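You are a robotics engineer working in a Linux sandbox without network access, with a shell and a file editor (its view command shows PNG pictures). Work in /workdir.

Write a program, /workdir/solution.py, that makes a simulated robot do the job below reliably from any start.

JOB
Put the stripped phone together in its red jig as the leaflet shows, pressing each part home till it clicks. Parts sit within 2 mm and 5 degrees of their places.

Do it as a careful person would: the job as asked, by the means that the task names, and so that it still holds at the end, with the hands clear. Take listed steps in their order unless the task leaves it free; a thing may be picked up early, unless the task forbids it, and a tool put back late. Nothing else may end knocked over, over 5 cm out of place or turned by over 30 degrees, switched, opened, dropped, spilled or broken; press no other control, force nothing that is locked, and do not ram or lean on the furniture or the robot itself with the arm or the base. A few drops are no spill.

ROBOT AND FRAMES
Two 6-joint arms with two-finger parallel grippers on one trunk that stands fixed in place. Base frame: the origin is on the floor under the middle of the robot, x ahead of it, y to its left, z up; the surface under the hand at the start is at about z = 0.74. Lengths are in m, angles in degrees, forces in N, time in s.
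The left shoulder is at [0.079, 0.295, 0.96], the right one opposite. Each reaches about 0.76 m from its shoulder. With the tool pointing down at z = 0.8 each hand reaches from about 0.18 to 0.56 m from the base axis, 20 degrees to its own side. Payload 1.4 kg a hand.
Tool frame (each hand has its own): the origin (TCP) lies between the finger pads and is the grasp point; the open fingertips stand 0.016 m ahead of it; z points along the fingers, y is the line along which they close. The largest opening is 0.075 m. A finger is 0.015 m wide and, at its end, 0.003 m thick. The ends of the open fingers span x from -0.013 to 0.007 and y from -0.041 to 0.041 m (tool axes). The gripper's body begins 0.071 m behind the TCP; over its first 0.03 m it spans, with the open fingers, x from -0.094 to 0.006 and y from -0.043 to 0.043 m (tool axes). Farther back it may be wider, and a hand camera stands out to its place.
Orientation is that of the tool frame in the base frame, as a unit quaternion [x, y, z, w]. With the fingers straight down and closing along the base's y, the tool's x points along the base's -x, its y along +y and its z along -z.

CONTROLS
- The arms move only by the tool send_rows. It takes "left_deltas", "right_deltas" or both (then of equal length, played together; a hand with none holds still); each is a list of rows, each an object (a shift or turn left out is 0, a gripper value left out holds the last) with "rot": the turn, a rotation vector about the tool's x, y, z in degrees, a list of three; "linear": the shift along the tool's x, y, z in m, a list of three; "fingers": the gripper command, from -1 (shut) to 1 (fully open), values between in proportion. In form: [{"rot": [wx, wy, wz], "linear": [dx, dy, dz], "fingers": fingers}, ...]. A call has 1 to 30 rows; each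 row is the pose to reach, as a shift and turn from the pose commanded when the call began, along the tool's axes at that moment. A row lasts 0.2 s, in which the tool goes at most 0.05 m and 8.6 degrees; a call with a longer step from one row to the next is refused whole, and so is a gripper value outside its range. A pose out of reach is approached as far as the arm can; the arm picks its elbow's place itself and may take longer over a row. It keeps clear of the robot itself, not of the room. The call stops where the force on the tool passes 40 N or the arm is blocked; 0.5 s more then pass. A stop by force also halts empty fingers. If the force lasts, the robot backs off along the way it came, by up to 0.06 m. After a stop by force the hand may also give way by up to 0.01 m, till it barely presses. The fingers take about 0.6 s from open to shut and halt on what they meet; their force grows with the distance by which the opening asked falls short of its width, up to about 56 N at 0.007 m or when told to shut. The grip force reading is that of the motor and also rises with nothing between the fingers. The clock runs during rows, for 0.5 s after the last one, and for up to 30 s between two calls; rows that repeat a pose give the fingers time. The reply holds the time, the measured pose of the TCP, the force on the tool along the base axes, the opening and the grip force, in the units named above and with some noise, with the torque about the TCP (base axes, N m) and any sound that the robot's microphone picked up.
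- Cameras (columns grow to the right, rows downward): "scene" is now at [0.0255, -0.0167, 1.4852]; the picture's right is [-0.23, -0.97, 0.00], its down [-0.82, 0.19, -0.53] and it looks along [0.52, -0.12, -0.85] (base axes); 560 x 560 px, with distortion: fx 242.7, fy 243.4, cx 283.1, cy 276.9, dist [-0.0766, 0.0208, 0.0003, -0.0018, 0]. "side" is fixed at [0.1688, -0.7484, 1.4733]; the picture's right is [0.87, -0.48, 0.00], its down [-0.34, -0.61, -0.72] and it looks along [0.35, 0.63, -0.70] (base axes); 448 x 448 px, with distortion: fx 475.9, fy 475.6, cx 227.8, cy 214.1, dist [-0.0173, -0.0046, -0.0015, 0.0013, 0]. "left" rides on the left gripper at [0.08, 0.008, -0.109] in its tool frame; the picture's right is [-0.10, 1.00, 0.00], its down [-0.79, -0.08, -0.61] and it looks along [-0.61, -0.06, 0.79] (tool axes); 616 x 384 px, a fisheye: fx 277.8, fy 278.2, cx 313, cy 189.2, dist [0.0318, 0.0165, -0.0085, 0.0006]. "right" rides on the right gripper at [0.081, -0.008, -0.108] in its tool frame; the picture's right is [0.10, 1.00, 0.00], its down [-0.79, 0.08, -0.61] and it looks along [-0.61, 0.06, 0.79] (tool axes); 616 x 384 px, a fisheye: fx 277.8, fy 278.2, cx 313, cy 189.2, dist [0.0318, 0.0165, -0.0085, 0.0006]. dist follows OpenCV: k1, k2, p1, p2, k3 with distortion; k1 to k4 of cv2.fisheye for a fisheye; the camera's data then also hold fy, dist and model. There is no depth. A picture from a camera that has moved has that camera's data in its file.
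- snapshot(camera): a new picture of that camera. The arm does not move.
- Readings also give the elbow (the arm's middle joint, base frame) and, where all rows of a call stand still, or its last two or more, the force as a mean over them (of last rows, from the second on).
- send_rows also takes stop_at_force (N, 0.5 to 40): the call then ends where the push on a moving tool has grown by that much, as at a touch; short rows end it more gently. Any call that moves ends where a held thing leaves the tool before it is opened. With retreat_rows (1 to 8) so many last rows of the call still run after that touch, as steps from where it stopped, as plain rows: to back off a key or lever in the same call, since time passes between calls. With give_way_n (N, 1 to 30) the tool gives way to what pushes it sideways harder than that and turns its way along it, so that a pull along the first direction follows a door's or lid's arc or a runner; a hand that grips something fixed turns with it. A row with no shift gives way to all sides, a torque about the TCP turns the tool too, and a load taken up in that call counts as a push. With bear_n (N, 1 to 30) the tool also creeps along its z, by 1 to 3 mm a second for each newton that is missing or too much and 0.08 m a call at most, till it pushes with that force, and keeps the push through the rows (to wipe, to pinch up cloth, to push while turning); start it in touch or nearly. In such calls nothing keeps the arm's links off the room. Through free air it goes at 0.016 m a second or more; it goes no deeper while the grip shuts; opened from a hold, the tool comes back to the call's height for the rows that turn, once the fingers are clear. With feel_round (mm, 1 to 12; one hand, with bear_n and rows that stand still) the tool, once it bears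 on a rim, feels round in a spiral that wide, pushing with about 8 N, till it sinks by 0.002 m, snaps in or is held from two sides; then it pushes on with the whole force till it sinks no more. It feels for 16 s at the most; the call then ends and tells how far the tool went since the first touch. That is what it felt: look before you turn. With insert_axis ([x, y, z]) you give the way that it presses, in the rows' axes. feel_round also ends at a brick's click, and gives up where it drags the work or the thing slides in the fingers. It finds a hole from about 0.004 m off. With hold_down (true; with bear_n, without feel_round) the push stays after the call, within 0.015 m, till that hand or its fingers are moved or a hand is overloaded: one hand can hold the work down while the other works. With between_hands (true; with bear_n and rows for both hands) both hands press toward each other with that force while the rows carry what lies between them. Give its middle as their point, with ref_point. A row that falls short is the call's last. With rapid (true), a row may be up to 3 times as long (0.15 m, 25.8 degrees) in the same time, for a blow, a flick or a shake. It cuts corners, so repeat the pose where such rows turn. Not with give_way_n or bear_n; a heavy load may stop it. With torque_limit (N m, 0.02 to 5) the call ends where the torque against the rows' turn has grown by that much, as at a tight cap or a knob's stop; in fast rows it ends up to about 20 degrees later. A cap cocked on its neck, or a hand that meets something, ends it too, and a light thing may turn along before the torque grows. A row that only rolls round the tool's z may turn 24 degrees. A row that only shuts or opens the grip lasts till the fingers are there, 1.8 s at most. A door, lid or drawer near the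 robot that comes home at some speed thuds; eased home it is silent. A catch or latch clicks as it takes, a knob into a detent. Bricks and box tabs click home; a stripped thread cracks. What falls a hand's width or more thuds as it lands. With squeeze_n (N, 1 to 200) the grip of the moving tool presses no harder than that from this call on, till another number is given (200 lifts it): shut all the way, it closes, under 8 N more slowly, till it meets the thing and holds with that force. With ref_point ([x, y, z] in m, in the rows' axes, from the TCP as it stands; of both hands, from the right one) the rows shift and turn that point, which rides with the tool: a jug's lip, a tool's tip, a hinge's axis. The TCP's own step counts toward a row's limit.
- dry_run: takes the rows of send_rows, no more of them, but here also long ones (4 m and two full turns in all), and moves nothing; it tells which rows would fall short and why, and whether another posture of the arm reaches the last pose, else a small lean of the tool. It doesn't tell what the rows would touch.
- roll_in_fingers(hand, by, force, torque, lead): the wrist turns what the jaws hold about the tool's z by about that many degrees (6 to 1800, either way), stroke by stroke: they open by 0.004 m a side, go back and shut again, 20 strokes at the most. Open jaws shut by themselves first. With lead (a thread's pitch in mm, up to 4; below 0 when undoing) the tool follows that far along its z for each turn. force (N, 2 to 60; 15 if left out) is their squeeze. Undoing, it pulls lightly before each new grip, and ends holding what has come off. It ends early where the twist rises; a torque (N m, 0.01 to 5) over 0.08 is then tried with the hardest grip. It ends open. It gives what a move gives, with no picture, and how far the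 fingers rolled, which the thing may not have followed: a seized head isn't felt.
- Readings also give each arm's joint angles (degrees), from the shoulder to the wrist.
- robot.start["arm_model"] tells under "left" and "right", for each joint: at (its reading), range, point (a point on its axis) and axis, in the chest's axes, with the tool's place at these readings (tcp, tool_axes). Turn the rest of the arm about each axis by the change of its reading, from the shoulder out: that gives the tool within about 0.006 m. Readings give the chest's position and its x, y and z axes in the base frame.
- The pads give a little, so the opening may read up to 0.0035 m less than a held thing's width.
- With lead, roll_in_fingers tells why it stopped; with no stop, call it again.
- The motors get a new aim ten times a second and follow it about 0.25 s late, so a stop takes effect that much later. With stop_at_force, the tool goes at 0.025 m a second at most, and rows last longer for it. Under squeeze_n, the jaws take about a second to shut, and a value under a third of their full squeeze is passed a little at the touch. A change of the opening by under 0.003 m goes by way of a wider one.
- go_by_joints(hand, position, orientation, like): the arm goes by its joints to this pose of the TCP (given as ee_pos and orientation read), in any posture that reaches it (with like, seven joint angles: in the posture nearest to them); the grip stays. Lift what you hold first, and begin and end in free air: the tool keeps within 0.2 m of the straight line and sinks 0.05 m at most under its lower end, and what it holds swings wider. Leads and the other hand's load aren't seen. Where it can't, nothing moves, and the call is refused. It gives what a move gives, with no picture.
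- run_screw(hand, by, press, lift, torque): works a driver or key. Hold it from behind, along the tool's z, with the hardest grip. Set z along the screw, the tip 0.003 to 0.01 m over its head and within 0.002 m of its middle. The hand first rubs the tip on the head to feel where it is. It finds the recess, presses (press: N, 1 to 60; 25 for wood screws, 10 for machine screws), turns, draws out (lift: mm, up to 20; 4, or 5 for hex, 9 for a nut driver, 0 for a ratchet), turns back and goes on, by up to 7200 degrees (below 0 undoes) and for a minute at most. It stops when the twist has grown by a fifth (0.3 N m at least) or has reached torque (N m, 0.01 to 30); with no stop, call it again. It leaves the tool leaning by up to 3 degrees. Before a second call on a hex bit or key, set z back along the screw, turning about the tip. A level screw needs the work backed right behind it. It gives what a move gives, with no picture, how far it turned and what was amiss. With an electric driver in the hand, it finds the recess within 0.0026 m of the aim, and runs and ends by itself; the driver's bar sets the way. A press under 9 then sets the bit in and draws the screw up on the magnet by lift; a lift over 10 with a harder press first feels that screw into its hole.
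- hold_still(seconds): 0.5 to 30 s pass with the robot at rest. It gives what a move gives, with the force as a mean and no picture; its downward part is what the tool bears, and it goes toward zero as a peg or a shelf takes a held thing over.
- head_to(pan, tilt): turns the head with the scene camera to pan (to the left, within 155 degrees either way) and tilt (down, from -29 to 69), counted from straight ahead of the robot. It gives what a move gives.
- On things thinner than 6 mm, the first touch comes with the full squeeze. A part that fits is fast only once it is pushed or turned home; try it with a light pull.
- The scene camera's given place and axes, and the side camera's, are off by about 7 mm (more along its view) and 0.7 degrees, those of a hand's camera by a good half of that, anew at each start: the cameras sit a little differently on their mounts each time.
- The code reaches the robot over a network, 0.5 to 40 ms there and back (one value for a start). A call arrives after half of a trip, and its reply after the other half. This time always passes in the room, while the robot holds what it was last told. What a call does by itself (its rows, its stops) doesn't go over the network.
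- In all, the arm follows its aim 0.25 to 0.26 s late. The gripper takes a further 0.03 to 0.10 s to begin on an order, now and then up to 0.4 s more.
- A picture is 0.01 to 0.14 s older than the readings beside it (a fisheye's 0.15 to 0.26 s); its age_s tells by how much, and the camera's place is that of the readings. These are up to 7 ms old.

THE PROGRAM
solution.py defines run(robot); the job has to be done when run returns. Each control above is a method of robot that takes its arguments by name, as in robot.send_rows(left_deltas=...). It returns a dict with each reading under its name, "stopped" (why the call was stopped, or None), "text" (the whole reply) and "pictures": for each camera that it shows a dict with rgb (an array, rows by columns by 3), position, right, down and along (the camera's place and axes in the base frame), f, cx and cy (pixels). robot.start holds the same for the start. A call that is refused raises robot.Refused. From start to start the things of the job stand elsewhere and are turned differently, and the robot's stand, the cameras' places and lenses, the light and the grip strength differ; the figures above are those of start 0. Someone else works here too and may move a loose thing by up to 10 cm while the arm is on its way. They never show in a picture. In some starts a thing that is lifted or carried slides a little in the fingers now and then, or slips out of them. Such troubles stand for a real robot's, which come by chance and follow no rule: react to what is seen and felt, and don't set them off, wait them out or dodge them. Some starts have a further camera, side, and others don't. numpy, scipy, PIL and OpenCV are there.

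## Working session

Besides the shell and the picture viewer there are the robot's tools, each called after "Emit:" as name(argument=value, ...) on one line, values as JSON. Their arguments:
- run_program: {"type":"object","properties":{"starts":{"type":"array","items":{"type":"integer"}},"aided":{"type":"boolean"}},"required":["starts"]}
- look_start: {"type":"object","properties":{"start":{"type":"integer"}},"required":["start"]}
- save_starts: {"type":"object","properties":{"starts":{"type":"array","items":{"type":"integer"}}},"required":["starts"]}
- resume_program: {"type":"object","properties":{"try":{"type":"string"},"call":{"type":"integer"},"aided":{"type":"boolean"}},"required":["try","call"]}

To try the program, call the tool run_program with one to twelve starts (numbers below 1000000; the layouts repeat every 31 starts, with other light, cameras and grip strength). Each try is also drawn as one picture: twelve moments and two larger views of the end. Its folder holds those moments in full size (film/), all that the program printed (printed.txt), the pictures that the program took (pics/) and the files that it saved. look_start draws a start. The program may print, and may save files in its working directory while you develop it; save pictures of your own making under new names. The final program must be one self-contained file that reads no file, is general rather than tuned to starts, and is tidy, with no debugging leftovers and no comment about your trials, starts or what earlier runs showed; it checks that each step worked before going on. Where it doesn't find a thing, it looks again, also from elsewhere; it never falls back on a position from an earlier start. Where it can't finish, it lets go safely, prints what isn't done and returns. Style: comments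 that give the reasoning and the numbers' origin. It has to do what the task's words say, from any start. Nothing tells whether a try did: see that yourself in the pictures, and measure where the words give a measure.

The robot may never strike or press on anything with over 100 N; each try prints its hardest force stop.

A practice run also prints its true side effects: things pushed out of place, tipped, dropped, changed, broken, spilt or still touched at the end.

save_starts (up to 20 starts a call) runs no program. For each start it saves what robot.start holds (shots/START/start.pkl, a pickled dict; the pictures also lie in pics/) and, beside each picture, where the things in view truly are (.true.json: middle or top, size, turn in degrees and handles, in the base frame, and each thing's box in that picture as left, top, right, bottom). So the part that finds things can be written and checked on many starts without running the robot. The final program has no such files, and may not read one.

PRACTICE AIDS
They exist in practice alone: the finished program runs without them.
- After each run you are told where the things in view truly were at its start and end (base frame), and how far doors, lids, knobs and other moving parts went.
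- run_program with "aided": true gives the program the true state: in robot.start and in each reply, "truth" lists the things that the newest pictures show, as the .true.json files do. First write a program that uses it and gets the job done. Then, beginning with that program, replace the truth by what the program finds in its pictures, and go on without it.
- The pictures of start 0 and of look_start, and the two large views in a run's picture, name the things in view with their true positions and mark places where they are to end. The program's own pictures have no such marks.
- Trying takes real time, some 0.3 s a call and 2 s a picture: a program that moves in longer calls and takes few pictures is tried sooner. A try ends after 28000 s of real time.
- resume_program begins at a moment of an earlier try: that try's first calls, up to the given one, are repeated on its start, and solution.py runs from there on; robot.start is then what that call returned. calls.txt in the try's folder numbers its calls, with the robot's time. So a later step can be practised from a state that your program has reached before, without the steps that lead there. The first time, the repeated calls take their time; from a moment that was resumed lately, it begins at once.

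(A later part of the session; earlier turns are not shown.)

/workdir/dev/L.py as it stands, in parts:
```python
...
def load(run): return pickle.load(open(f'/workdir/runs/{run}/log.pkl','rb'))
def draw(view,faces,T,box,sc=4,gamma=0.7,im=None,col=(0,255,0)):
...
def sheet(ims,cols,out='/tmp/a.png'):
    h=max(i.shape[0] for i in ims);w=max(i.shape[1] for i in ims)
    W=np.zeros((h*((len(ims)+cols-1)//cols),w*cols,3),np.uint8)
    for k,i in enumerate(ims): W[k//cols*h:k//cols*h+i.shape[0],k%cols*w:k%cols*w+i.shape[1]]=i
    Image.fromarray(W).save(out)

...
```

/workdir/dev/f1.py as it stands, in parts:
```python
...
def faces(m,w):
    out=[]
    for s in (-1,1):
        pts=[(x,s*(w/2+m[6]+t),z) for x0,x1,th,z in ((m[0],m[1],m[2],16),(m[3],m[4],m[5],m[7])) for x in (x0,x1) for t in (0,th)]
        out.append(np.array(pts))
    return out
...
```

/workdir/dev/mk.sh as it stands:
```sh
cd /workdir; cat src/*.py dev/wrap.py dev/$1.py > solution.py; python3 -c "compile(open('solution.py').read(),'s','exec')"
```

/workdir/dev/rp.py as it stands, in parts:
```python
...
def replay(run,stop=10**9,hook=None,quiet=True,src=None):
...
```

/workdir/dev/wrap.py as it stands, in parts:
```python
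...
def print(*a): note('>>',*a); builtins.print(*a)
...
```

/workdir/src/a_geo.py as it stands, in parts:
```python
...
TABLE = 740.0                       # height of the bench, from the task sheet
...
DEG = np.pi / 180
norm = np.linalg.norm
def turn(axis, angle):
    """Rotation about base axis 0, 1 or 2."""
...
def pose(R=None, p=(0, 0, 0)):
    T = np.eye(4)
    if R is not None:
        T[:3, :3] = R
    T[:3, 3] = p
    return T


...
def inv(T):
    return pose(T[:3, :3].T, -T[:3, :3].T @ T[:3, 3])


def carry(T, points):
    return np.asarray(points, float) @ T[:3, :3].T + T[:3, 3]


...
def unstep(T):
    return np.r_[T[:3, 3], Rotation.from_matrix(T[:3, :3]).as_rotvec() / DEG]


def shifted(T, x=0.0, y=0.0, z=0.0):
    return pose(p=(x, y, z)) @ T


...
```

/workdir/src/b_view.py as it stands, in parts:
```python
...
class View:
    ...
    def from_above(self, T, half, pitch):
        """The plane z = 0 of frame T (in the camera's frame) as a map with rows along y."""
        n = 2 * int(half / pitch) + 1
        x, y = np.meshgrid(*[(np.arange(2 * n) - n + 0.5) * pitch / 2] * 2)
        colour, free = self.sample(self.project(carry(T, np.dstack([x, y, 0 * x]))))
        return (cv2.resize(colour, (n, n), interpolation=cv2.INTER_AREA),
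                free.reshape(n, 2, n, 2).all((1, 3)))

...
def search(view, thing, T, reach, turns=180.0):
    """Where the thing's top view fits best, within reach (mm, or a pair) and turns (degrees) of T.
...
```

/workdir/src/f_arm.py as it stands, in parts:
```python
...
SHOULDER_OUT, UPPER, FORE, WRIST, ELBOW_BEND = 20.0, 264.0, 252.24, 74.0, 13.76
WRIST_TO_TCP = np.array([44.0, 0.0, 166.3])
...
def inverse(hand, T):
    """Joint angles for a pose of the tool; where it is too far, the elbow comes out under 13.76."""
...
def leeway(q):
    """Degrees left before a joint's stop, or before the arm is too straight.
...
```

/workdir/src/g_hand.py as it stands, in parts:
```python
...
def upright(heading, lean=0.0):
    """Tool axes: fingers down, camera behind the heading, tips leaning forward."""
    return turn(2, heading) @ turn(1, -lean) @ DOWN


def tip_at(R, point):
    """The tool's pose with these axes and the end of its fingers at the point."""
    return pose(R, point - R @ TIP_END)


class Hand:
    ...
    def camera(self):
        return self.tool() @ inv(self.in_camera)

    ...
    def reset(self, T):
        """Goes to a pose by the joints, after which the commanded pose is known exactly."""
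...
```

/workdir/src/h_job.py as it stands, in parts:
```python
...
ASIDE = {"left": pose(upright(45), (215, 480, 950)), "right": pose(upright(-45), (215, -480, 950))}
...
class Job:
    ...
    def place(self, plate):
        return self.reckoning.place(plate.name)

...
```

```bash
cd /workdir; grep -h "closed" runs/02[123]_start*/notes.txt | awk '{print $2,$3}' | sort -n | awk '{printf "%s/%s ", $1,$2}' | fold -w 200 | head -40
```

```text
0.0/0.3 0.0/0.7 0.0/32.5 0.0/41.8 0.0/42.3 0.0/42.7 0.1/0.2 0.1/42.3 0.4/1.1 0.5/1.6 6.5/37.5 6.6/43.3 6.7/36.6 6.8/37.1 6.8/38.0 6.8/39.9 6.8/43.4 6.8999999999999995/27.5 6.8999999999999995/35.4 6.89
99999999999995/37.0 6.8999999999999995/37.4 6.8999999999999995/40.7 6.8999999999999995/45.7 7.0/37.3 7.1000000000000005/37.4 7.2/24.5 7.2/35.5 7.2/36.9 7.2/38.8 7.5/41.1 7.7/33.2 7.7/33.9 7.7/39.2 7.7
/39.5 7.7/40.1 7.8/21.1 7.8/21.1 7.8/28.3 7.8/29.7 7.8/32.9 7.8/33.5 7.8/39.1 7.9/16.9 7.9/20.3 7.9/20.9 7.9/28.1 7.9/30.5 7.9/34.6 7.9/36.5 8.0/17.0 8.0/18.3 8.0/22.0 8.0/27.2 8.1/16.4 8.1/16.4 8.1/2
0.7 8.1/21.6 8.1/22.9 8.1/27.6 8.1/34.1 8.1/34.8 8.1/37.0 8.1/37.8 8.1/41.1 8.200000000000001/20.6 8.200000000000001/20.8 8.200000000000001/21.9 8.200000000000001/38.6 8.3/25.3 8.3/36.2 8.4/23.1 8.5/2
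1.8 8.5/29.3 8.5/32.8 8.5/37.6 8.6/20.7 8.6/21.6 8.6/33.9 8.6/37.4 8.7/17.0 8.7/17.5 8.7/19.1 8.7/21.3 8.7/33.5 8.7/35.2 8.7/36.0 8.7/36.2 8.7/37.8 8.7/38.3 8.7/38.4 8.8/16.0 8.8/20.6 8.8/22.8 8.8/34.
0 8.9/1.0 8.9/17.4 8.9/20.2 8.9/20.8 8.9/34.7 8.9/35.1 9.0/20.9 9.0/32.0 9.1/21.4 9.1/21.7 9.2/21.6 9.700000000000001/0.4 9.799999999999999/0.4 9.9/0.4 10.1/0.3 10.4/0.4 10.5/0.1 10.5/0.1 10.5/0.4 10.
6/0.0 10.6/1.1 10.8/0.0 10.8/22.5 10.8/23.1 10.9/19.1 10.9/21.5 10.9/23.0 10.9/24.7 11.0/20.1 11.0/22.6 11.0/22.7 11.0/23.1 11.0/24.4 11.0/24.7 11.1/18.4 11.1/21.4 11.1/21.4 11.1/21.9 11.1/22.0 11.1/2
4.0 11.1/24.7 11.1/25.1 11.1/25.7 11.1/26.2 11.2/20.5 11.2/22.3 11.2/22.8 11.299999999999999/16.8 11.299999999999999/19.5 11.299999999999999/19.9 11.299999999999999/21.2 11.299999999999999/23.1 11.299
999999999999/24.1 11.4/22.2 11.4/22.6 11.4/23.6 11.4/24.1 11.4/24.8 11.5/19.4 11.5/20.0 11.6/17.6 13.799999999999999/15.6 13.899999999999999/16.2 13.899999999999999/16.7 14.0/14.3 14.0/15.4 14.0/15.9 
14.1/15.8 14.1/16.6 14.200000000000001/15.5 14.3/15.9 14.5/16.0 14.7/16.3 14.7/16.7 16.2/17.7 16.7/16.0 16.7/20.2 16.8/15.3 16.8/15.6 16.8/16.2 16.8/16.7 16.9/15.6 16.9/15.7 16.9/16.0 16.9/16.0 16.9/1
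6.1 16.9/16.3 16.9/16.3 16.9/16.4 16.9/16.8 16.9/16.8 17.0/15.3 17.0/16.0 17.0/16.0 17.0/16.2 17.0/16.3 17.0/16.3 17.0/16.4 17.0/16.4 17.1/15.7 17.1/15.7 17.1/15.7 17.1/15.8 17.1/16.0 17.1/16.1 17.1/1
6.1 17.1/16.2 17.1/16.3 17.1/16.3 17.1/16.4 17.1/16.6 17.1/16.7 17.1/16.8 17.1/16.8 17.1/16.9 17.1/16.9 17.1/16.9 17.1/16.9 17.1/17.0 17.1/17.0 17.2/15.5 17.2/15.7 17.2/16.0 17.2/16.0 17.2/16.2 17.2/1
6.2 17.2/16.3 17.2/16.3 17.2/16.4 17.2/16.5 17.2/16.6 17.2/16.7 17.2/16.8 17.2/16.9 17.2/17.0 17.2/17.0 17.2/17.2 17.3/15.8 17.3/16.0 17.3/16.0 17.3/16.0 17.3/16.2 17.3/16.2 17.3/16.2 17.4/16.1 17.4/1
6.2 17.4/16.4 17.4/16.5 17.4/16.6 17.5/15.6 17.5/15.9 17.5/15.9 17.5/15.9 17.5/16.0 17.5/16.3 17.5/16.6 17.5/17.9 17.6/16.2 17.6/16.3 17.6/16.3 17.6/16.4 17.7/16.9 17.8/16.0 18.0/16.1 18.1/16.6 18.1/1
6.9 18.3/16.6 19.0/16.0 19.099999999999998/15.8 19.099999999999998/15.8 19.099999999999998/15.9 19.099999999999998/16.2 19.099999999999998/16.7 19.2/15.8 19.2/17.2 19.3/17.7 19.400000000000002/16.2 19
.5/16.2 19.599999999999998/16.2 28.9/16.1 28.9/17.1 29.0/15.9 29.0/16.0 29.0/16.3 29.0/16.6 29.2/16.0 29.2/16.4 29.2/16.4 29.2/16.6 29.2/17.2 29.3/16.4 29.3/16.5 29.3/16.6 29.3/17.2 33.300000000000004
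/15.5 33.4/17.1 33.4/18.5 33.5/15.8 34.9/15.7 34.9/16.1 34.9/16.4 34.9/16.7 34.9/17.2 34.9/17.4 35.0/15.2 35.0/16.3 35.0/16.6 35.1/16.1 35.1/16.2 35.1/16.3 35.1/16.7 35.1/17.0 35.2/16.0 35.2/16.1 35.2
/16.1 35.2/16.4 35.2/16.7 35.2/17.7 35.3/15.2 35.3/16.4 35.3/16.6 35.3/16.8 35.3/16.8 35.3/16.9 35.3/19.9 35.4/16.1 35.4/16.2 35.4/16.2 35.4/16.5 35.5/15.8 35.5/16.1 35.6/15.7 35.7/16.6 35.8/16.4 35.8
/16.5 36.0/15.9 36.0/16.1 36.1/16.1 36.1/16.5 36.2/16.2 36.2/16.2 36.2/16.9 36.4/16.1 36.6/16.2 41.300000000000004/0.0 41.5/0.2 41.6/0.1 41.8/0.1 43.4/0.1 44.1/0.1 46.800000000000004/16.6 46.9/16.3 47
.0/17.0 47.1/15.5 47.1/15.7 47.1/16.0 47.1/16.3 47.1/16.4 47.1/16.4 47.1/16.4 47.1/16.8 47.1/17.2 47.199999999999996/16.0 47.199999999999996/16.4 47.199999999999996/16.4 47.199999999999996/16.6 47.199
999999999996/16.7 47.199999999999996/16.7 47.199999999999996/16.8 47.199999999999996/17.6 47.300000000000004/15.6 47.300000000000004/16.3 47.300000000000004/16.3 47.300000000000004/16.5 47.4/15.9 47.4
/16.0 47.5/16.2 47.5/16.3 47.5/16.4 47.800000000000004/16.4 51.7/0.4 54.199999999999996/15.8 54.199999999999996/16.1 54.4/17.5 54.4/17.6 54.5/16.2 54.6/16.3 54.6/16.3 54.6/16.3 54.6/16.7 54.6/17.3 54.
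6/18.1 54.699999999999996/15.8 54.699999999999996/16.3 54.800000000000004/16.2 54.800000000000004/16.7 54.9/15.8 54.9/16.6 54.9/16.9 55.800000000000004/0.3 60.900000000000006/16.5 61.0/15.9 61.1/15.8 
61.1/16.1 61.1/16.5 61.1/16.6 61.1/17.2 61.199999999999996/16.0 61.199999999999996/16.1 61.199999999999996/16.2 61.199999999999996/16.2 61.199999999999996/16.3 61.199999999999996/16.4 61.1999999999999
96/16.9 61.3/15.4 61.3/15.7 61.3/15.9 61.3/16.2 61.3/16.4 61.3/16.4 61.3/16.5 61.3/16.9 61.400000000000006/16.2 61.400000000000006/16.4 61.5/16.2 61.5/16.3 61.5/16.4 61.5/16.4 61.6/15.6 61.6/15.9 61.6
/16.1 61.6/16.4 61.6/16.4 61.699999999999996/15.2 61.699999999999996/16.0 61.800000000000004/15.5 61.800000000000004/16.4 
```

```bash
cd /workdir; cat > dev/e9.py <<'E'
def main(robot):
    job=Job(robot); out=[]
    for hand in job.hands: hand.reset(ASIDE[hand.name])
    for hand in job.hands:
        sg=1 if hand.name=='left' else -1
        for y in (-150,-75,0,75,150,300,450):
            for heading in (-90,-45,0,45,90):
                for lean in (-24,0,20,36):
                    poses=[tip_at(upright(heading,lean),np.array([x,sg*y,TABLE+0.])) for x in range(400,100,-10)]
                    poses[0]=shifted(poses[0],z=0)
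                    rows=[]
                    for T in poses:
                        x=unstep(inv(hand.aim)@T); rows.append({'linear':list(x[:3]/1000),'rot':list(x[3:])})
                    try: r=robot._r.dry_run(**{hand.name+'_deltas':rows})
                    except Exception as e: r={'text':str(e)}
                    out.append((hand.name,y,heading,lean,poses,r['text']))
    pickle.dump(out,open('dry.pkl','wb'))
E
sh dev/mk.sh e9
```

```text
(no output)
```

Emit:
run_program(starts=[14], aided=true)

```text
start 14: the program ran to its end; ended at 15 s after 282 calls; force stops 0; side effects: none; picture: runs/024_start14/film.png
truly, at the start (base frame, m): main camera middle [0.446, 0.053, 0.755], turned -74.0 degrees; green main board middle [0.481, 0.127, 0.755], turned -74.0 degrees; copper shield middle [0.576, 0.025, 0.754], turned -74.0 degrees; vibration motor middle [0.429, 0.113, 0.755], turned -74.0 degrees; blue charging board middle [0.514, 0.008, 0.754], turned -74.0 degrees; black loudspeaker middle [0.543, 0.144, 0.755], turned -74.0 degrees; white phone battery middle [0.519, -0.308, 0.755], turned -116.0 degrees; orange flex strip middle [0.471, -0.403, 0.754], turned -116.0 degrees; black board cover middle [0.557, 0.084, 0.756], turned -74.0 degrees; silver inner frame middle [0.574, -0.394, 0.756], turned -116.0 degrees; grey back panel middle [0.66, -0.437, 0.754], turned -116.0 degrees; twin lens bezel middle [0.498, 0.068, 0.754], turned -74.0 degrees; bare chassis middle [0.578, -0.14, 0.75], turned -90.0 degrees; small parts rest middle [0.505, 0.07, 0.746], turned -74.0 degrees; large parts rest middle [0.578, -0.396, 0.746], turned -116.0 degrees
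truly, at the end (base frame, m): main camera middle [0.446, 0.053, 0.755], turned -74.0 degrees; green main board middle [0.481, 0.127, 0.755], turned -74.0 degrees; copper shield middle [0.576, 0.025, 0.754], turned -74.0 degrees; blue charging board middle [0.514, 0.008, 0.754], turned -74.0 degrees; black loudspeaker middle [0.543, 0.144, 0.755], turned -74.0 degrees; white phone battery middle [0.519, -0.308, 0.755], turned -116.0 degrees; orange flex strip middle [0.471, -0.403, 0.754], turned -116.0 degrees; black board cover middle [0.557, 0.084, 0.756], turned -74.0 degrees; silver inner frame middle [0.574, -0.394, 0.756], turned -116.0 degrees; grey back panel middle [0.66, -0.437, 0.754], turned -116.0 degrees; twin lens bezel middle [0.498, 0.068, 0.754], turned -74.0 degrees; orange plug middle [0.479, 0.523, 0.745], turned -90.0 degrees; large parts rest middle [0.578, -0.396, 0.746], turned -116.0 degrees
```

```bash
cd /workdir; cat > dev/body.py <<'E'
exec(open('/workdir/dev/L.py').read())
D=pickle.load(open('runs/024_start14/dry.pkl','rb'))
import collections
print(D[3][5][:900]); print(D[30][5][:900])
E
python3 dev/body.py
```

```text
left hand would fall short: row 19, 20, 21, 22, 23, 24, 25, 26, 27, 28, 29, 30 (row 19: the arm would meet the robot's body; short by 0.007 m and 0.0 degrees; no clear posture reaches the last pose from here)
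left hand would fall short: row 11, 12, 13, 14, 15, 16, 17, 18, 19, 20, 21, 22, 23, 24, 25, 26, 27, 28, 29, 30 (row 11: the arm would meet the robot's body; short by 0.007 m and 0.0 degrees; no clear posture reaches the last pose from here)
```

```bash
cd /workdir; cat > dev/body.py <<'E'
exec(open('/workdir/dev/L.py').read())
D=pickle.load(open('runs/024_start14/dry.pkl','rb'))
for h,y,hd,lean,poses,text in D:
    if h!='right': continue
    m=re.search(r'row ([\d, ]+) \((.*?);',text)
    if not m: continue
    rows=[int(x) for x in m.group(1).split(',')]
    # first row of the last unbroken run
    k=rows[0]
    T=poses[k-1]; q=inverse(h,T)
    w=T[:3,3]-T[:3,:3]@WRIST_TO_TCP
    sl=(q[1]+q[2]+q[3])*DEG; p=w-turn(2,q[0])@(WRIST*np.sin(sl),0,WRIST*np.cos(sl))
    cam=carry(T,(80,0,-109)); b=carry(T,(-94,0,-90))
    if 'body' in m.group(2): print(y,hd,lean,'x',400-10*(k-1),m.group(2)[7:40],'q',q.round(),'w',w.round(),round(norm(w[:2])),'p',p.round(),round(norm(p[:2])),'cam',round(norm(cam[:2])),round(norm(b[:2])),round(leeway(q),0))
import collections
print(collections.Counter(re.sub(r'[\d.]+','',re.search(r'\((.*?);',t[5]).group(1)) for t in D if '(' in t[5]))
E
python3 dev/body.py
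```

```text
-150 0 20 x 300  the arm would meet the robot's b q [64. 62. 62. 47. 18. 63.] w [280. 150. 927.] 318 p [ 275.  140. 1000.] 308 cam 237 384 33.0
-150 0 36 x 320 the arm would meet the robot's bo q [67. 58. 73. 33. 33. 63.] w [249. 150. 914.] 291 p [241. 132. 985.] 275 cam 236 367 44.0
-150 45 20 x 260  the arm would meet the robot's b q [67. 53. 80. 28.  7. 21.] w [246. 136. 927.] 281 p [237. 114. 997.] 263 cam 190 352 52.0
-150 45 36 x 270  the arm would meet the robot's b q [ 68.  45. 102.  -1.  13.  19.] w [220. 100. 914.] 242 p [205.  62. 975.] 214 cam 181 323 38.0
-150 90 20 x 220  the arm would meet the robot's b q [ 70.  50.  86.  25.  -7. -19.] w [220. 130. 927.] 256 p [212. 108. 997.] 237 cam 222 299 54.0
-150 90 36 x 220  the arm would meet the robot's b q [ 67.  42. 108.  -4. -13. -19.] w [220.  79. 914.] 234 p [204.  41. 975.] 208 cam 220 275 32.0
-75 -45 -24 x 180  the arm would meet the robot's b q [ 56.  41. 114.  20. -24. 101.] w [261.  -6. 888.] 262 p [258. -11. 962.] 258 cam 188 272 13.0
-75 -45 0 x 200  the arm would meet the robot's b q [ 63.  41. 104.  36.  -0. 108.] w [232.  43. 922.] 236 p [232.  43. 996.] 236 cam 195 267 6.0
-75 -45 20 x 270  the arm would meet the robot's b q [ 63.  51.  83.  53.  19. 109.] w [256.  89. 927.] 271 p [ 260.   97. 1000.] 277 cam 245 310 5.0
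-75 -45 36 x 290  the arm would meet the robot's b q [ 67.  61.  67.  67.  33. 117.] w [240. 125. 914.] 271 p [248. 143. 985.] 286 cam 259 307 -3.0
-75 0 20 x 300  the arm would meet the robot's b q [60. 47. 91. 32. 17. 58.] w [280.  75. 927.] 290 p [273.  63. 999.] 280 cam 198 361 49.0
-75 0 36 x 320 the arm would meet the robot's bo q [ 63.  45. 100.  18.  32.  58.] w [249.  75. 914.] 260 p [239.  54. 984.] 245 cam 197 343 40.0
-75 45 20 x 260  the arm would meet the robot's b q [ 63.  40. 104.  16.   6.  17.] w [246.  61. 927.] 253 p [235.  39. 997.] 238 cam 177 318 36.0
-75 45 36 x 270  the arm would meet the robot's b q [ 64.  35. 123. -12.  11.  15.] w [220.  25. 914.] 221 p [201. -13. 975.] 202 cam 174 293 17.0
-75 90 20 x 220  the arm would meet the robot's b q [ 66.  38. 109.  15.  -8. -23.] w [220.  55. 927.] 227 p [210.  34. 997.] 213 cam 224 255 31.0
-75 90 36 x 220  the arm would meet the robot's b q [ 62.  32. 127. -12. -16. -23.] w [220.   4. 914.] 220 p [201. -31. 976.] 204 cam 229 238 13.0
0 -45 -24 x 180  the arm would meet the robot's b q [ 47.  34. 129.  16. -24.  93.] w [261. -81. 888.] 274 p [261. -82. 962.] 273 cam 166 287 11.0
0 -45 0 x 200  the arm would meet the robot's b q [ 57.  30. 123.  27.  -0. 102.] w [232. -32. 922.] 234 p [232. -32. 996.] 234 cam 155 275 12.0
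0 -45 20 x 270  the arm would meet the robot's b q [ 58.  39. 106.  40.  19. 104.] w [256.  14. 927.] 256 p [ 259.   19. 1000.] 260 cam 205 310 10.0
0 -45 36 x 290  the arm would meet the robot's b q [ 63.  46.  95.  51.  34. 112.] w [240.  50. 914.] 245 p [247.  64. 986.] 256 cam 216 300 2.0
0 0 0 x 160  the arm would meet the robot's b q [ 64.  33. 119.  29.  -0.  64.] w [205.   0. 922.] 205 p [205.  -0. 996.] 205 cam 81 255 21.0
0 0 20 x 300  the arm would meet the robot's b q [ 54.  36. 112.  20.  16.  52.] w [280.   0. 927.] 280 p [271. -13. 999.] 271 cam 183 353 28.0
0 0 36 x 320 the arm would meet the robot's bo q [ 58.  34. 120.   4.  30.  52.] w [249.   0. 914.] 249 p [235. -23. 983.] 236 cam 183 335 20.0
0 45 0 x 200  the arm would meet the robot's b q [ 63.  39. 107.  34.  -0.  18.] w [232.  32. 922.] 234 p [232.  32. 996.] 234 cam 155 275 33.0
0 45 20 x 260  the arm would meet the robot's b q [ 57.  30. 123.   7.   4.  11.] w [246. -14. 927.] 246 p [232. -35. 996.] 235 cam 196 300 17.0
0 45 36 x 270  the arm would meet the robot's b q [ 57.  26. 140. -21.   7.  10.] w [220. -50. 914.] 226 p [197. -86. 974.] 215 cam 198 280 0.0
0 90 0 x 220  the arm would meet the robot's b q [ 65.  40. 105.  35.  -0. -25.] w [220.  45. 922.] 225 p [220.  45. 996.] 225 cam 234 240 35.0
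0 90 20 x 220  the arm would meet the robot's b q [ 60.  28. 127.   7. -10. -28.] w [220. -20. 927.] 221 p [209. -39. 997.] 213 cam 249 226 13.0
0 90 36 x 220  the arm would meet the robot's b q [ 55.  24. 143. -17. -20. -29.] w [220. -71. 914.] 231 p [ 198. -102.  978.] 223 cam 259 220 -3.0
75 -45 -24 x 180  the arm would meet the robot's b q [ 35.  29. 140.  15. -24.  80.] w [ 261. -156.  888.] 305 p [ 266. -153.  962.] 307 cam 175 319 -0.0
75 -45 0 x 200  the arm would meet the robot's b q [ 48.  22. 138.  20.  -0.  93.] w [ 232. -107.  922.] 255 p [ 232. -107.  996.] 255 cam 145 303 2.0
75 -45 20 x 270  the arm would meet the robot's b q [ 51.  29. 124.  29.  20.  96.] w [256. -61. 927.] 263 p [ 258.  -59. 1001.] 264 cam 187 327 16.0
75 -45 36 x 290  the arm would meet the robot's b q [ 57.  35. 117.  36.  35. 104.] w [240. -25. 914.] 241 p [246. -16. 987.] 246 cam 194 312 10.0
75 0 0 x 160  the arm would meet the robot's b q [ 57.  23. 136.  21.  -0.  57.] w [205. -75. 922.] 218 p [205. -75. 996.] 218 cam 110 266 4.0
75 0 20 x 300  the arm would meet the robot's b q [ 46.  27. 128.  11.  14.  44.] w [280. -75. 927.] 290 p [267. -88. 998.] 281 cam 198 361 12.0
75 0 36 x 320 the arm would meet the robot's bo q [ 50.  26. 138.  -8.  27.  44.] w [249. -75. 914.] 260 p [229. -99. 981.] 250 cam 197 343 2.0
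75 45 0 x 200  the arm would meet the robot's b q [ 56.  29. 125.  26.  -0.  11.] w [232. -43. 922.] 236 p [232. -43. 996.] 236 cam 195 267 15.0
75 45 20 x 260  the arm would meet the robot's b q [ 49.  21. 139.   0.   1.   3.] w [246. -89. 927.] 261 p [ 229. -108.  996.] 253 cam 237 300 1.0
75 45 36 x 270  the arm would meet the robot's b q [ 48.  19. 154. -29.   2.   2.] w [ 220. -125.  914.] 253 p [ 191. -157.  974.] 247 cam 244 288 -inf
75 90 -24 x 220  the arm would meet the robot's b q [ 65.  50.  98.  55.  10. -23.] w [220.  40. 888.] 224 p [232.  65. 957.] 241 cam 240 227 29.0
75 90 0 x 220  the arm would meet the robot's b q [ 59.  30. 124.  26.  -0. -31.] w [220. -30. 922.] 222 p [220. -30. 996.] 222 cam 269 221 16.0
75 90 20 x 220  the arm would meet the robot's b q [ 52.  18. 143.   3. -12. -36.] w [220. -95. 927.] 240 p [ 207. -111.  998.] 235 cam 292 221 -3.0
75 90 36 x 220  the arm would meet the robot's b q [ 44.  16. 155. -18. -25. -40.] w [ 220. -146.  914.] 264 p [ 196. -169.  980.] 259 cam 306 228 -inf
150 -90 -24 x 220  the arm would meet the robot's b q [ 12.  19. 163.  -8. -23. 103.] w [ 220. -265.  888.] 345 p [ 213. -267.  962.] 341 cam 255 356 -inf
150 -45 -24 x 180  the arm would meet the robot's b q [ 19.  26. 147.  18. -21.  62.] w [ 261. -231.  888.] 349 p [ 275. -227.  961.] 357 cam 213 364 -inf
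150 -45 0 x 200  the arm would meet the robot's b q [ 35.  14. 150.  16.  -0.  80.] w [ 232. -182.  922.] 295 p [ 232. -182.  996.] 295 cam 172 344 -inf
150 -45 20 x 270  the arm would meet the robot's b q [ 40.  20. 139.  19.  20.  85.] w [ 256. -136.  927.] 290 p [ 254. -137. 1001.] 289 cam 199 360 1.0
150 -45 36 x 290  the arm would meet the robot's b q [ 48.  25. 135.  22.  36.  94.] w [ 240. -100.  914.] 260 p [242. -98. 988.] 261 cam 200 340 5.0
150 0 -24 x 140  the arm would meet the robot's b q [ 38.  32. 136.  32. -14.  35.] w [ 255. -150.  888.] 296 p [ 275. -135.  958.] 306 cam 191 309 4.0
150 0 0 x 160  the arm would meet the robot's b q [ 46.  14. 150.  16.  -0.  46.] w [ 205. -150.  922.] 254 p [ 205. -150.  996.] 254 cam 170 296 -inf
150 0 20 x 300  the arm would meet the robot's b q [ 34.  19. 141.   3.  11.  33.] w [ 280. -150.  927.] 318 p [ 262. -162.  998.] 308 cam 237 384 -1.0
150 0 36 x 320 the arm would meet the robot's bo q [ 38.  19. 152. -20.  21.  33.] w [ 249. -150.  914.] 291 p [ 221. -173.  978.] 280 cam 236 367 -inf
150 45 -24 x 180  the arm would meet the robot's b q [ 49.  40. 118.  46.  -2.   4.] w [261. -69. 888.] 270 p [281. -46. 956.] 285 cam 233 278 22.0
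150 45 0 x 200  the arm would meet the robot's b q [ 47.  20. 140.  19.  -0.   2.] w [ 232. -118.  922.] 260 p [ 232. -118.  996.] 260 cam 251 280 -0.0
150 45 20 x 260  the arm would meet the robot's b q [ 36.  14. 151.  -4.  -3.  -8.] w [ 246. -164.  927.] 296 p [ 226. -179.  996.] 288 cam 293 318 -inf
150 45 36 x 270  the arm would meet the robot's b q [ 32.  13. 165. -34.  -8. -11.] w [ 220. -200.  914.] 297 p [ 184. -223.  974.] 289 cam 302 313 -inf
150 90 -24 x 220  the arm would meet the robot's b q [ 59.  40. 118.  43.  12. -29.] w [220. -35. 888.] 223 p [234. -12. 957.] 234 cam 279 221 22.0
150 90 0 x 220  the arm would meet the robot's b q [ 51.  21. 140.  20.  -0. -39.] w [ 220. -105.  922.] 244 p [ 220. -105.  996.] 244 cam 318 227 0.0
150 90 20 x 220  the arm would meet the robot's b q [ 39.  10. 154.   2. -15. -49.] w [ 220. -170.  927.] 278 p [ 207. -180.  999.] 275 cam 346 240 -inf
150 90 36 x 220  the arm would meet the robot's b q [ 26.  10. 163. -11. -32. -59.] w [ 220. -221.  914.] 312 p [ 200. -231.  984.] 305 cam 362 258 -inf
300 -90 -24 x 220  the arm would meet the robot's b q [-36.  25. 149.  20. -19.  52.] w [ 220. -415.  888.] 470 p [ 235. -426.  960.] 487 cam 355 483 -inf
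300 -90 0 x 220  the arm would meet the robot's b q [-16.   7. 160.  13.  -0.  74.] w [ 220. -345.  922.] 409 p [ 220. -345.  996.] 409 cam 312 452 -inf
300 -90 20 x 220  the arm would meet the robot's b q [  7.   5. 160.  17.  20.  98.] w [ 220. -280.  927.] 356 p [ 223. -280. 1001.] 358 cam 286 416 -inf
300 -90 36 x 220  the arm would meet the robot's b q [ 24.  16. 154.  27.  33. 119.] w [ 220. -229.  914.] 318 p [ 239. -221.  985.] 325 cam 274 384 -inf
300 -45 -24 x 180  the arm would meet the robot's b q [-22.  29. 142.  31.  -9.  21.] w [ 261. -381.  888.] 463 p [ 288. -392.  957.] 486 cam 329 477 -2.0
300 -45 0 x 200  the arm would meet the robot's b q [-10.   9. 158.  13.  -0.  35.] w [ 232. -332.  922.] 405 p [ 232. -332.  996.] 405 cam 284 454 -inf
300 -45 20 x 270  the arm would meet the robot's b q [  4.   9. 157.   1.  15.  47.] w [ 256. -286.  927.] 384 p [ 239. -287.  999.] 373 cam 287 457 -inf
300 -45 36 x 280  the arm would meet the robot's b q [ 16.  10. 164. -12.  31.  56.] w [ 230. -250.  914.] 340 p [ 207. -257.  984.] 330 cam 273 425 -inf
300 0 -24 x 140  the arm would meet the robot's b q [  0.  28. 147.  29.  -0.   0.] w [ 255. -300.  888.] 394 p [ 285. -300.  956.] 414 cam 323 404 -inf
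300 0 0 x 200  the arm would meet the robot's b q [  0.  10. 156.  14.  -0.   0.] w [ 245. -300.  922.] 387 p [ 245. -300.  996.] 387 cam 323 421 -inf
300 0 20 x 300  the arm would meet the robot's b q [  0.  12. 153.  -5.  -0.   0.] w [ 280. -300.  927.] 410 p [ 255. -300.  996.] 393 cam 351 463 -inf
300 0 36 x 320 the arm would meet the robot's bo q [  0.  13. 166. -35.  -0.   0.] w [ 249. -300.  914.] 390 p [ 206. -300.  974.] 364 cam 351 449 -inf
300 45 -24 x 180  the arm would meet the robot's b q [ 22.  29. 142.  31.   9. -21.] w [ 261. -219.  888.] 341 p [ 288. -208.  957.] 355 cam 356 342 -2.0
300 45 0 x 200  the arm would meet the robot's b q [ 10.   9. 158.  13.  -0. -35.] w [ 232. -268.  922.] 354 p [ 232. -268.  996.] 354 cam 384 354 -inf
300 45 20 x 260  the arm would meet the robot's b q [ -4.   7. 159.   1. -15. -48.] w [ 246. -314.  927.] 399 p [ 229. -313.  999.] 388 cam 422 397 -inf
300 45 36 x 270  the arm would meet the robot's b q [-17.   8. 166. -12. -31. -57.] w [ 220. -350.  914.] 413 p [ 197. -343.  984.] 396 cam 433 403 -inf
300 90 -24 x 220  the arm would meet the robot's b q [ 36.  25. 149.  20.  19. -52.] w [ 220. -185.  888.] 287 p [ 235. -174.  960.] 292 cam 389 278 -inf
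300 90 0 x 220  the arm would meet the robot's b q [ 16.   7. 160.  13.  -0. -74.] w [ 220. -255.  922.] 337 p [ 220. -255.  996.] 337 cam 438 301 -inf
300 90 20 x 220  the arm would meet the robot's b q [ -7.   5. 160.  17. -20. -98.] w [ 220. -320.  927.] 388 p [ 223. -320. 1001.] 391 cam 471 331 -inf
300 90 36 x 220  the arm would meet the robot's b q [ -24.   16.  154.   27.  -33. -119.] w [ 220. -371.  914.] 431 p [ 239. -379.  985.] 448 cam 490 360 -inf
450 -90 0 x 110  the arm would meet the robot's b q [-76.  13. 152.  15.  -0.  14.] w [ 110. -495.  922.] 507 p [ 110. -495.  996.] 507 cam 387 556 -inf
450 -90 20 x 220  the arm would meet the robot's b q [-39.  10. 154.   2.  15.  49.] w [ 220. -430.  927.] 483 p [ 207. -420.  999.] 468 cam 399 549 -inf
450 -90 36 x 220  the arm would meet the robot's b q [-26.  10. 163. -11.  32.  59.] w [ 220. -379.  914.] 438 p [ 200. -369.  984.] 420 cam 382 514 -inf
450 -45 -24 x 110  the arm would meet the robot's b q [-60.  35. 129.  39.   6. -14.] w [ 191. -531.  888.] 565 p [ 206. -557.  956.] 594 cam 445 578 11.0
450 -45 0 x 160  the arm would meet the robot's b q [-54.  17. 146.  17.  -0.  -9.] w [ 192. -482.  922.] 519 p [ 192. -482.  996.] 519 cam 408 565 -inf
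450 -45 20 x 270  the arm would meet the robot's b q [-35.  15. 149.  -4.   3.  10.] w [ 256. -436.  927.] 505 p [ 235. -422.  996.] 483 cam 412 576 -inf
450 -45 36 x 280  the arm would meet the robot's b q [-30.  14. 163. -32.   8.  12.] w [ 230. -400.  914.] 461 p [ 193. -378.  974.] 425 cam 397 544 -inf
450 0 -24 x 140  the arm would meet the robot's b q [-38.  32. 136.  32.  14. -35.] w [ 255. -450.  888.] 517 p [ 275. -465.  958.] 540 cam 465 525 4.0
450 0 0 x 160  the arm would meet the robot's b q [-46.  14. 150.  16.  -0. -46.] w [ 205. -450.  922.] 494 p [ 205. -450.  996.] 494 cam 457 517 -inf
450 0 20 x 190  the arm would meet the robot's b q [-54.   7. 159.   2. -16. -52.] w [ 170. -450.  927.] 481 p [ 161. -437.  999.] 466 cam 456 511 -inf
450 0 36 x 220  the arm would meet the robot's b q [-59.   9. 165. -14. -30. -54.] w [ 149. -450.  914.] 474 p [ 136. -428.  983.] 449 cam 458 507 -inf
450 45 -24 x 180  the arm would meet the robot's b q [-19.  26. 147.  18.  21. -62.] w [ 261. -369.  888.] 452 p [ 275. -373.  961.] 464 cam 493 450 -inf
450 45 0 x 200  the arm would meet the robot's b q [-35.  14. 150.  16.  -0. -80.] w [ 232. -418.  922.] 478 p [ 232. -418.  996.] 478 cam 526 467 -inf
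450 45 20 x 220  the arm would meet the robot's b q [-48.  15. 147.  19. -20. -94.] w [ 206. -464.  927.] 508 p [ 207. -465. 1001.] 509 cam 550 486 -inf
450 45 36 x 230  the arm would meet the robot's b q [ -59.   22.  141.   26.  -35. -107.] w [ 180. -500.  914.] 531 p [ 187. -511.  987.] 544 cam 563 501 -1.0
450 90 -24 x 220  the arm would meet the robot's b q [ -12.   19.  163.   -8.   23. -103.] w [ 220. -335.  888.] 401 p [ 213. -333.  962.] 396 cam 520 388 -inf
Counter({"row : the arm would meet the robot's body": 193, 'row : joint  at its end ( is at the shoulder)': 68, "row : the arm can't take that pose from this posture": 17})
```

```bash
cd /workdir; cat dev/rp.py; grep -n "look.*large rest" runs/023_start20/notes.txt | tail -5;  grep -n "look.*left.*small rest" runs/023_start20/notes.txt | tail -3; grep -n "look.*large rest" runs/023_start6/notes.txt | tail -3
```

```text
# replay a run's own solution.py against its log; hooks get (index, hand, view)
import glob,pickle,sys,io,contextlib
import numpy as np
class Done(Exception): pass
class Replay:
    class Refused(Exception): pass
    def __init__(s,L,stop=10**9): s.L=L; s.i=0; s.start=L[0][1]; s.stop=stop
    def __getattr__(s,name):
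        def g(**kw):
            s.i+=1
            if s.i>=min(len(s.L),s.stop): raise Done()
            t,r,c=s.L[s.i]
            assert c[0]==name,(s.i,c[0],name)
            return r
        return g
def replay(run,stop=10**9,hook=None,quiet=True,src=None):
    d=f"/workdir/runs/{run}"
    L=pickle.load(open(d+'/log.pkl','rb'))
    G={}; exec((src or open(d+'/solution.py').read()).replace("open('notes.txt','w')","open('/tmp/notes.txt','w')"),G)
    R=Replay(L,stop); P=G['Proxy'](R)
    if hook: hook(G,R)
    try:
        with contextlib.redirect_stdout(io.StringIO() if quiet else sys.stdout): G['main'](P)
    except Done: pass
    return G
380:   look 313 right ['large rest'] innov [0.05 0.79 1.29]
400:   look 327 right ['jig', 'large rest'] innov [-0.19  0.34 -0.4 ]
406:   look 332 right ['large rest'] innov [0.37 1.41 0.92]
474:   look 388 right ['large rest'] innov [-0.21  1.09  0.2 ]
477:   look 397 right ['large rest', 'jig'] innov [-0.12  1.89  0.05]
248:   look 206 left ['small rest'] innov [ 0.41 -0.45  0.82]
340:   look 274 left ['small rest'] innov [-0.58 -0.13 -0.38]
442:   look 361 left ['small rest'] innov [ 0.22 -0.03 -0.2 ]
432:   look 337 right ['large rest', 'jig'] innov [ 2.04 -0.68  2.72]
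435:   look 345 right ['large rest', 'jig'] innov [-1.24 -0.44 -0.22]
438:   look 348 right ['large rest'] innov [0.99 1.2  2.59]
```

```bash
cd /workdir; cat > dev/v11.py <<'E'
# v11.py run plate z call,call : plate rectified at height z
exec(open('/workdir/dev/L.py').read()); sys.path.insert(0,'/workdir/dev'); import rp,os
run,pl,z,ii=sys.argv[1:5]; ii=list(map(int,ii.split(','))); ims=[]
def hook(G,R):
    old=G['Job'].look
    def look(s,hand,view=None):
        v=old(s,hand,view)
        if R.i in ii:
            plate=G[pl]; T=inv(hand.camera())@s.place(plate)@pose(p=(0,0,float(z)))
            c,f=v.from_above(T,140,0.35); im=(255*(c.clip(0,255)/255)**0.8).astype(np.uint8).copy(); n=len(im)//2
            for k in range(-140,141,20):
                p=int(round(n+k/0.35)); cv2.line(im,(p,0),(p,8),(255,0,0)); cv2.line(im,(0,p),(8,p),(255,0,0)); cv2.putText(im,str(k),(p-10,20),0,.35,(255,255,0)); cv2.putText(im,str(k),(10,p+3),0,.35,(255,255,0))
            for part in G['ORDER']:
                if G['rest_of'](part) is plate:
                    r=(part.pieces[0].outline+part.slot[:2,3])/0.35+n
                    cv2.polylines(im,[np.round(r*16).astype(np.int32)],True,(0,255,0),1,cv2.LINE_AA,4)
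            ims.append(im)
        return v
    G['Job'].look=look
rp.replay(run,max(ii)+1,hook)
sheet(ims,2,sys.argv[5])
E
(python3 dev/v11.py 023_start20 LARGE 13 388,397 /tmp/a.png & python3 dev/v11.py 023_start20 SMALL 13 274,361 /tmp/b.png; wait)
```

```text
(no output)
```

View /tmp/a.png

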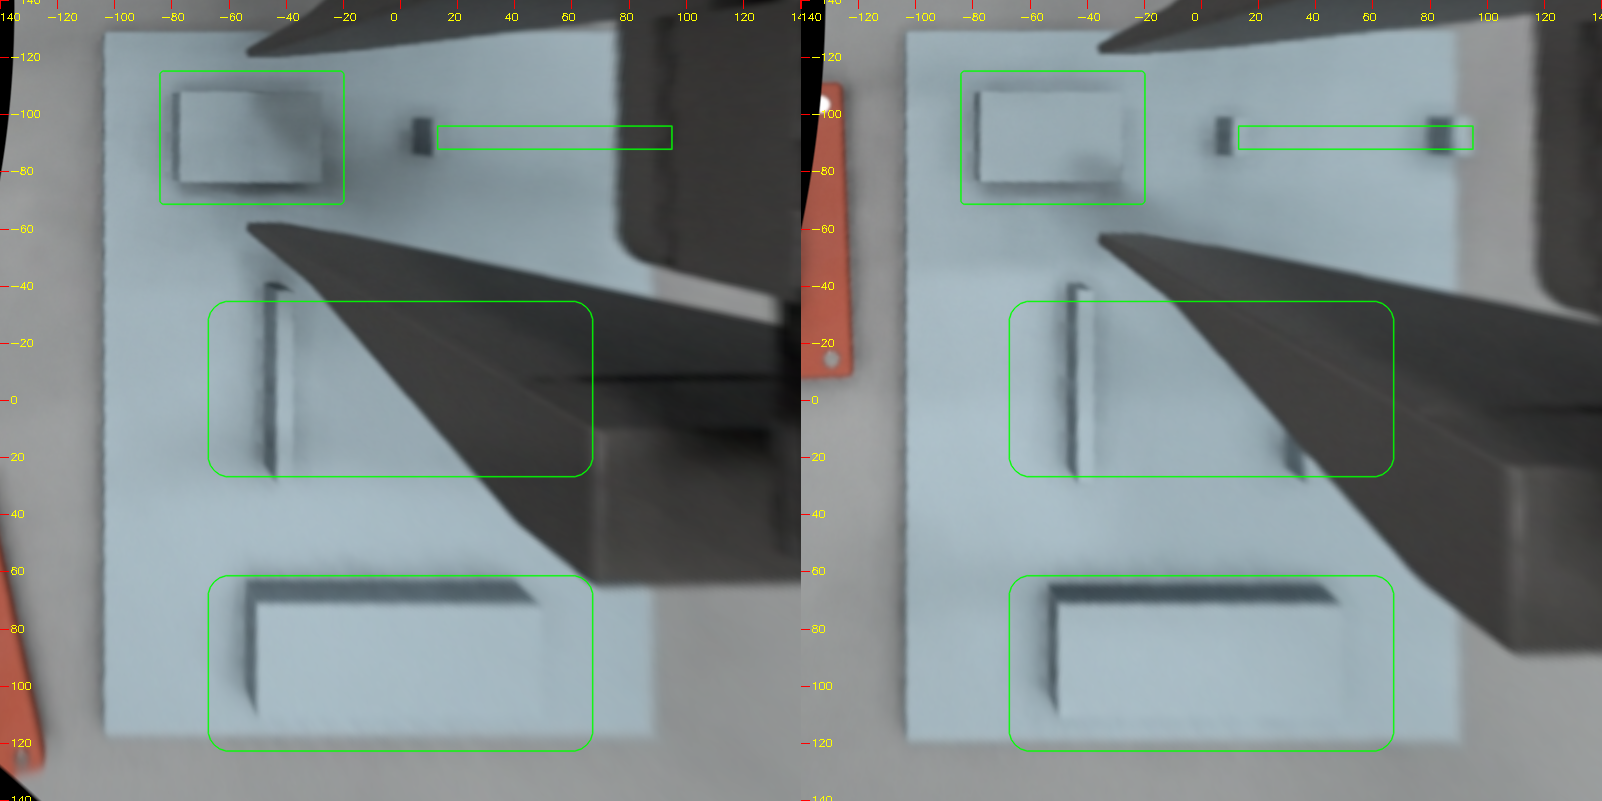

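View /tmp/b.png

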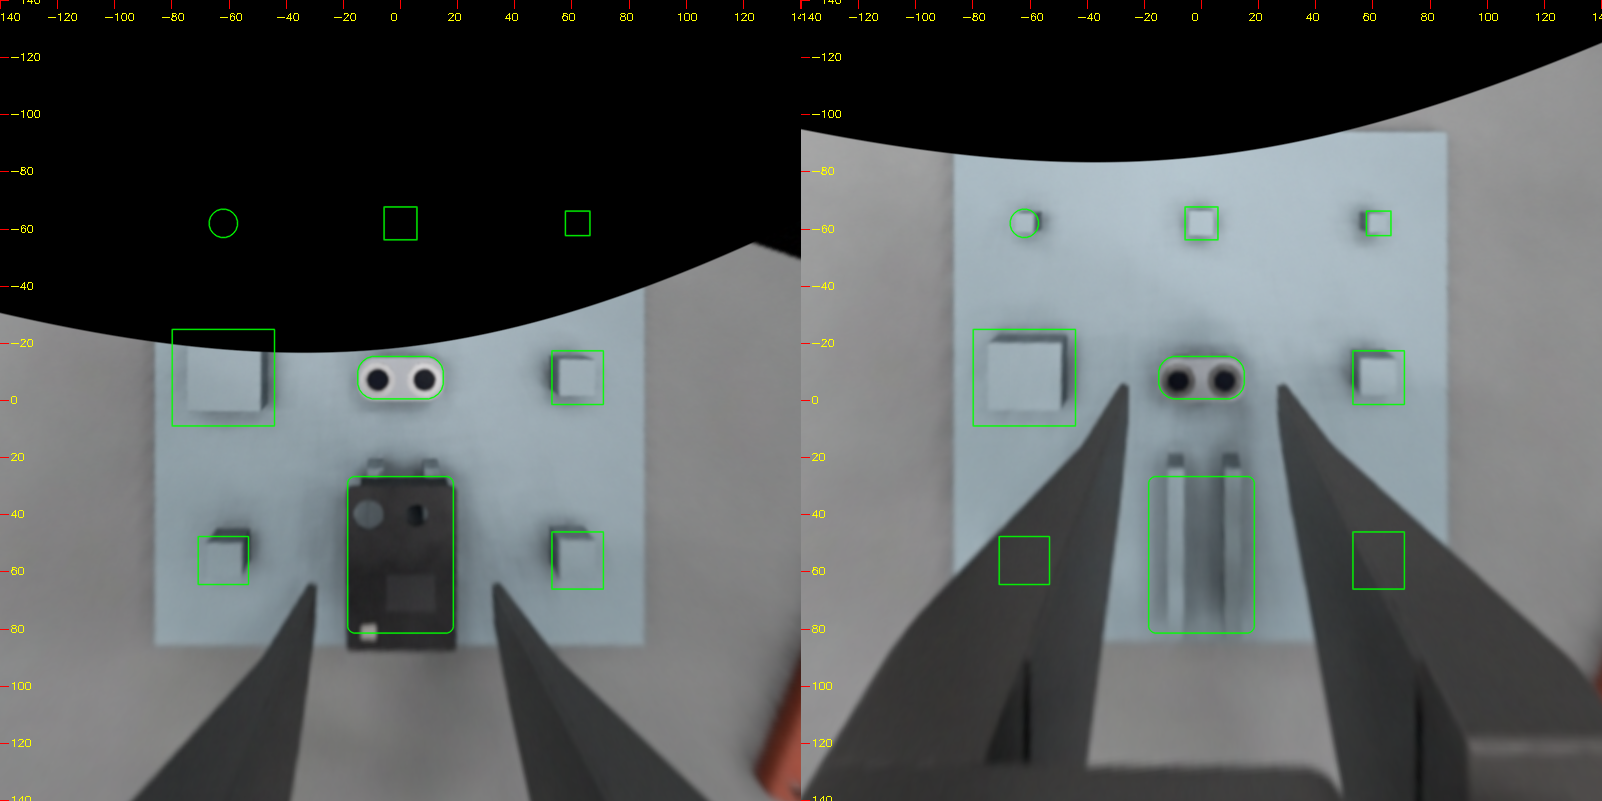

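```bash
cd /workdir; cat > dev/v12.py <<'E'
# v12.py run first last : pictures of hunt searches with the match drawn
exec(open('/workdir/dev/L.py').read()); sys.path.insert(0,'/workdir/dev'); import rp,os
run,a,b=sys.argv[1],int(sys.argv[2]),int(sys.argv[3]); ims=[]
def hook(G,R):
    old=G['search']
    def search(view,thing,T,reach,turns=180.):
        U,s=old(view,thing,T,reach,turns)
        if a<=R.i<=b and view.fisheye and isinstance(thing,G['Part']):
            im=draw(view,thing.faces[:2],U,(0,0,616,384),1); im[view.free<.5]=(im[view.free<.5]*0.7+(60,0,0)).clip(0,255)
            cv2.putText(im,'%d %.2f'%(R.i,s),(5,20),0,.6,(255,255,0)); ims.append(im)
        return U,s
    G['search']=search
rp.replay(run,b+2,hook)
sheet(ims,2)
E
python3 dev/v12.py 023_start14 63 70
```

```text
(no output)
```

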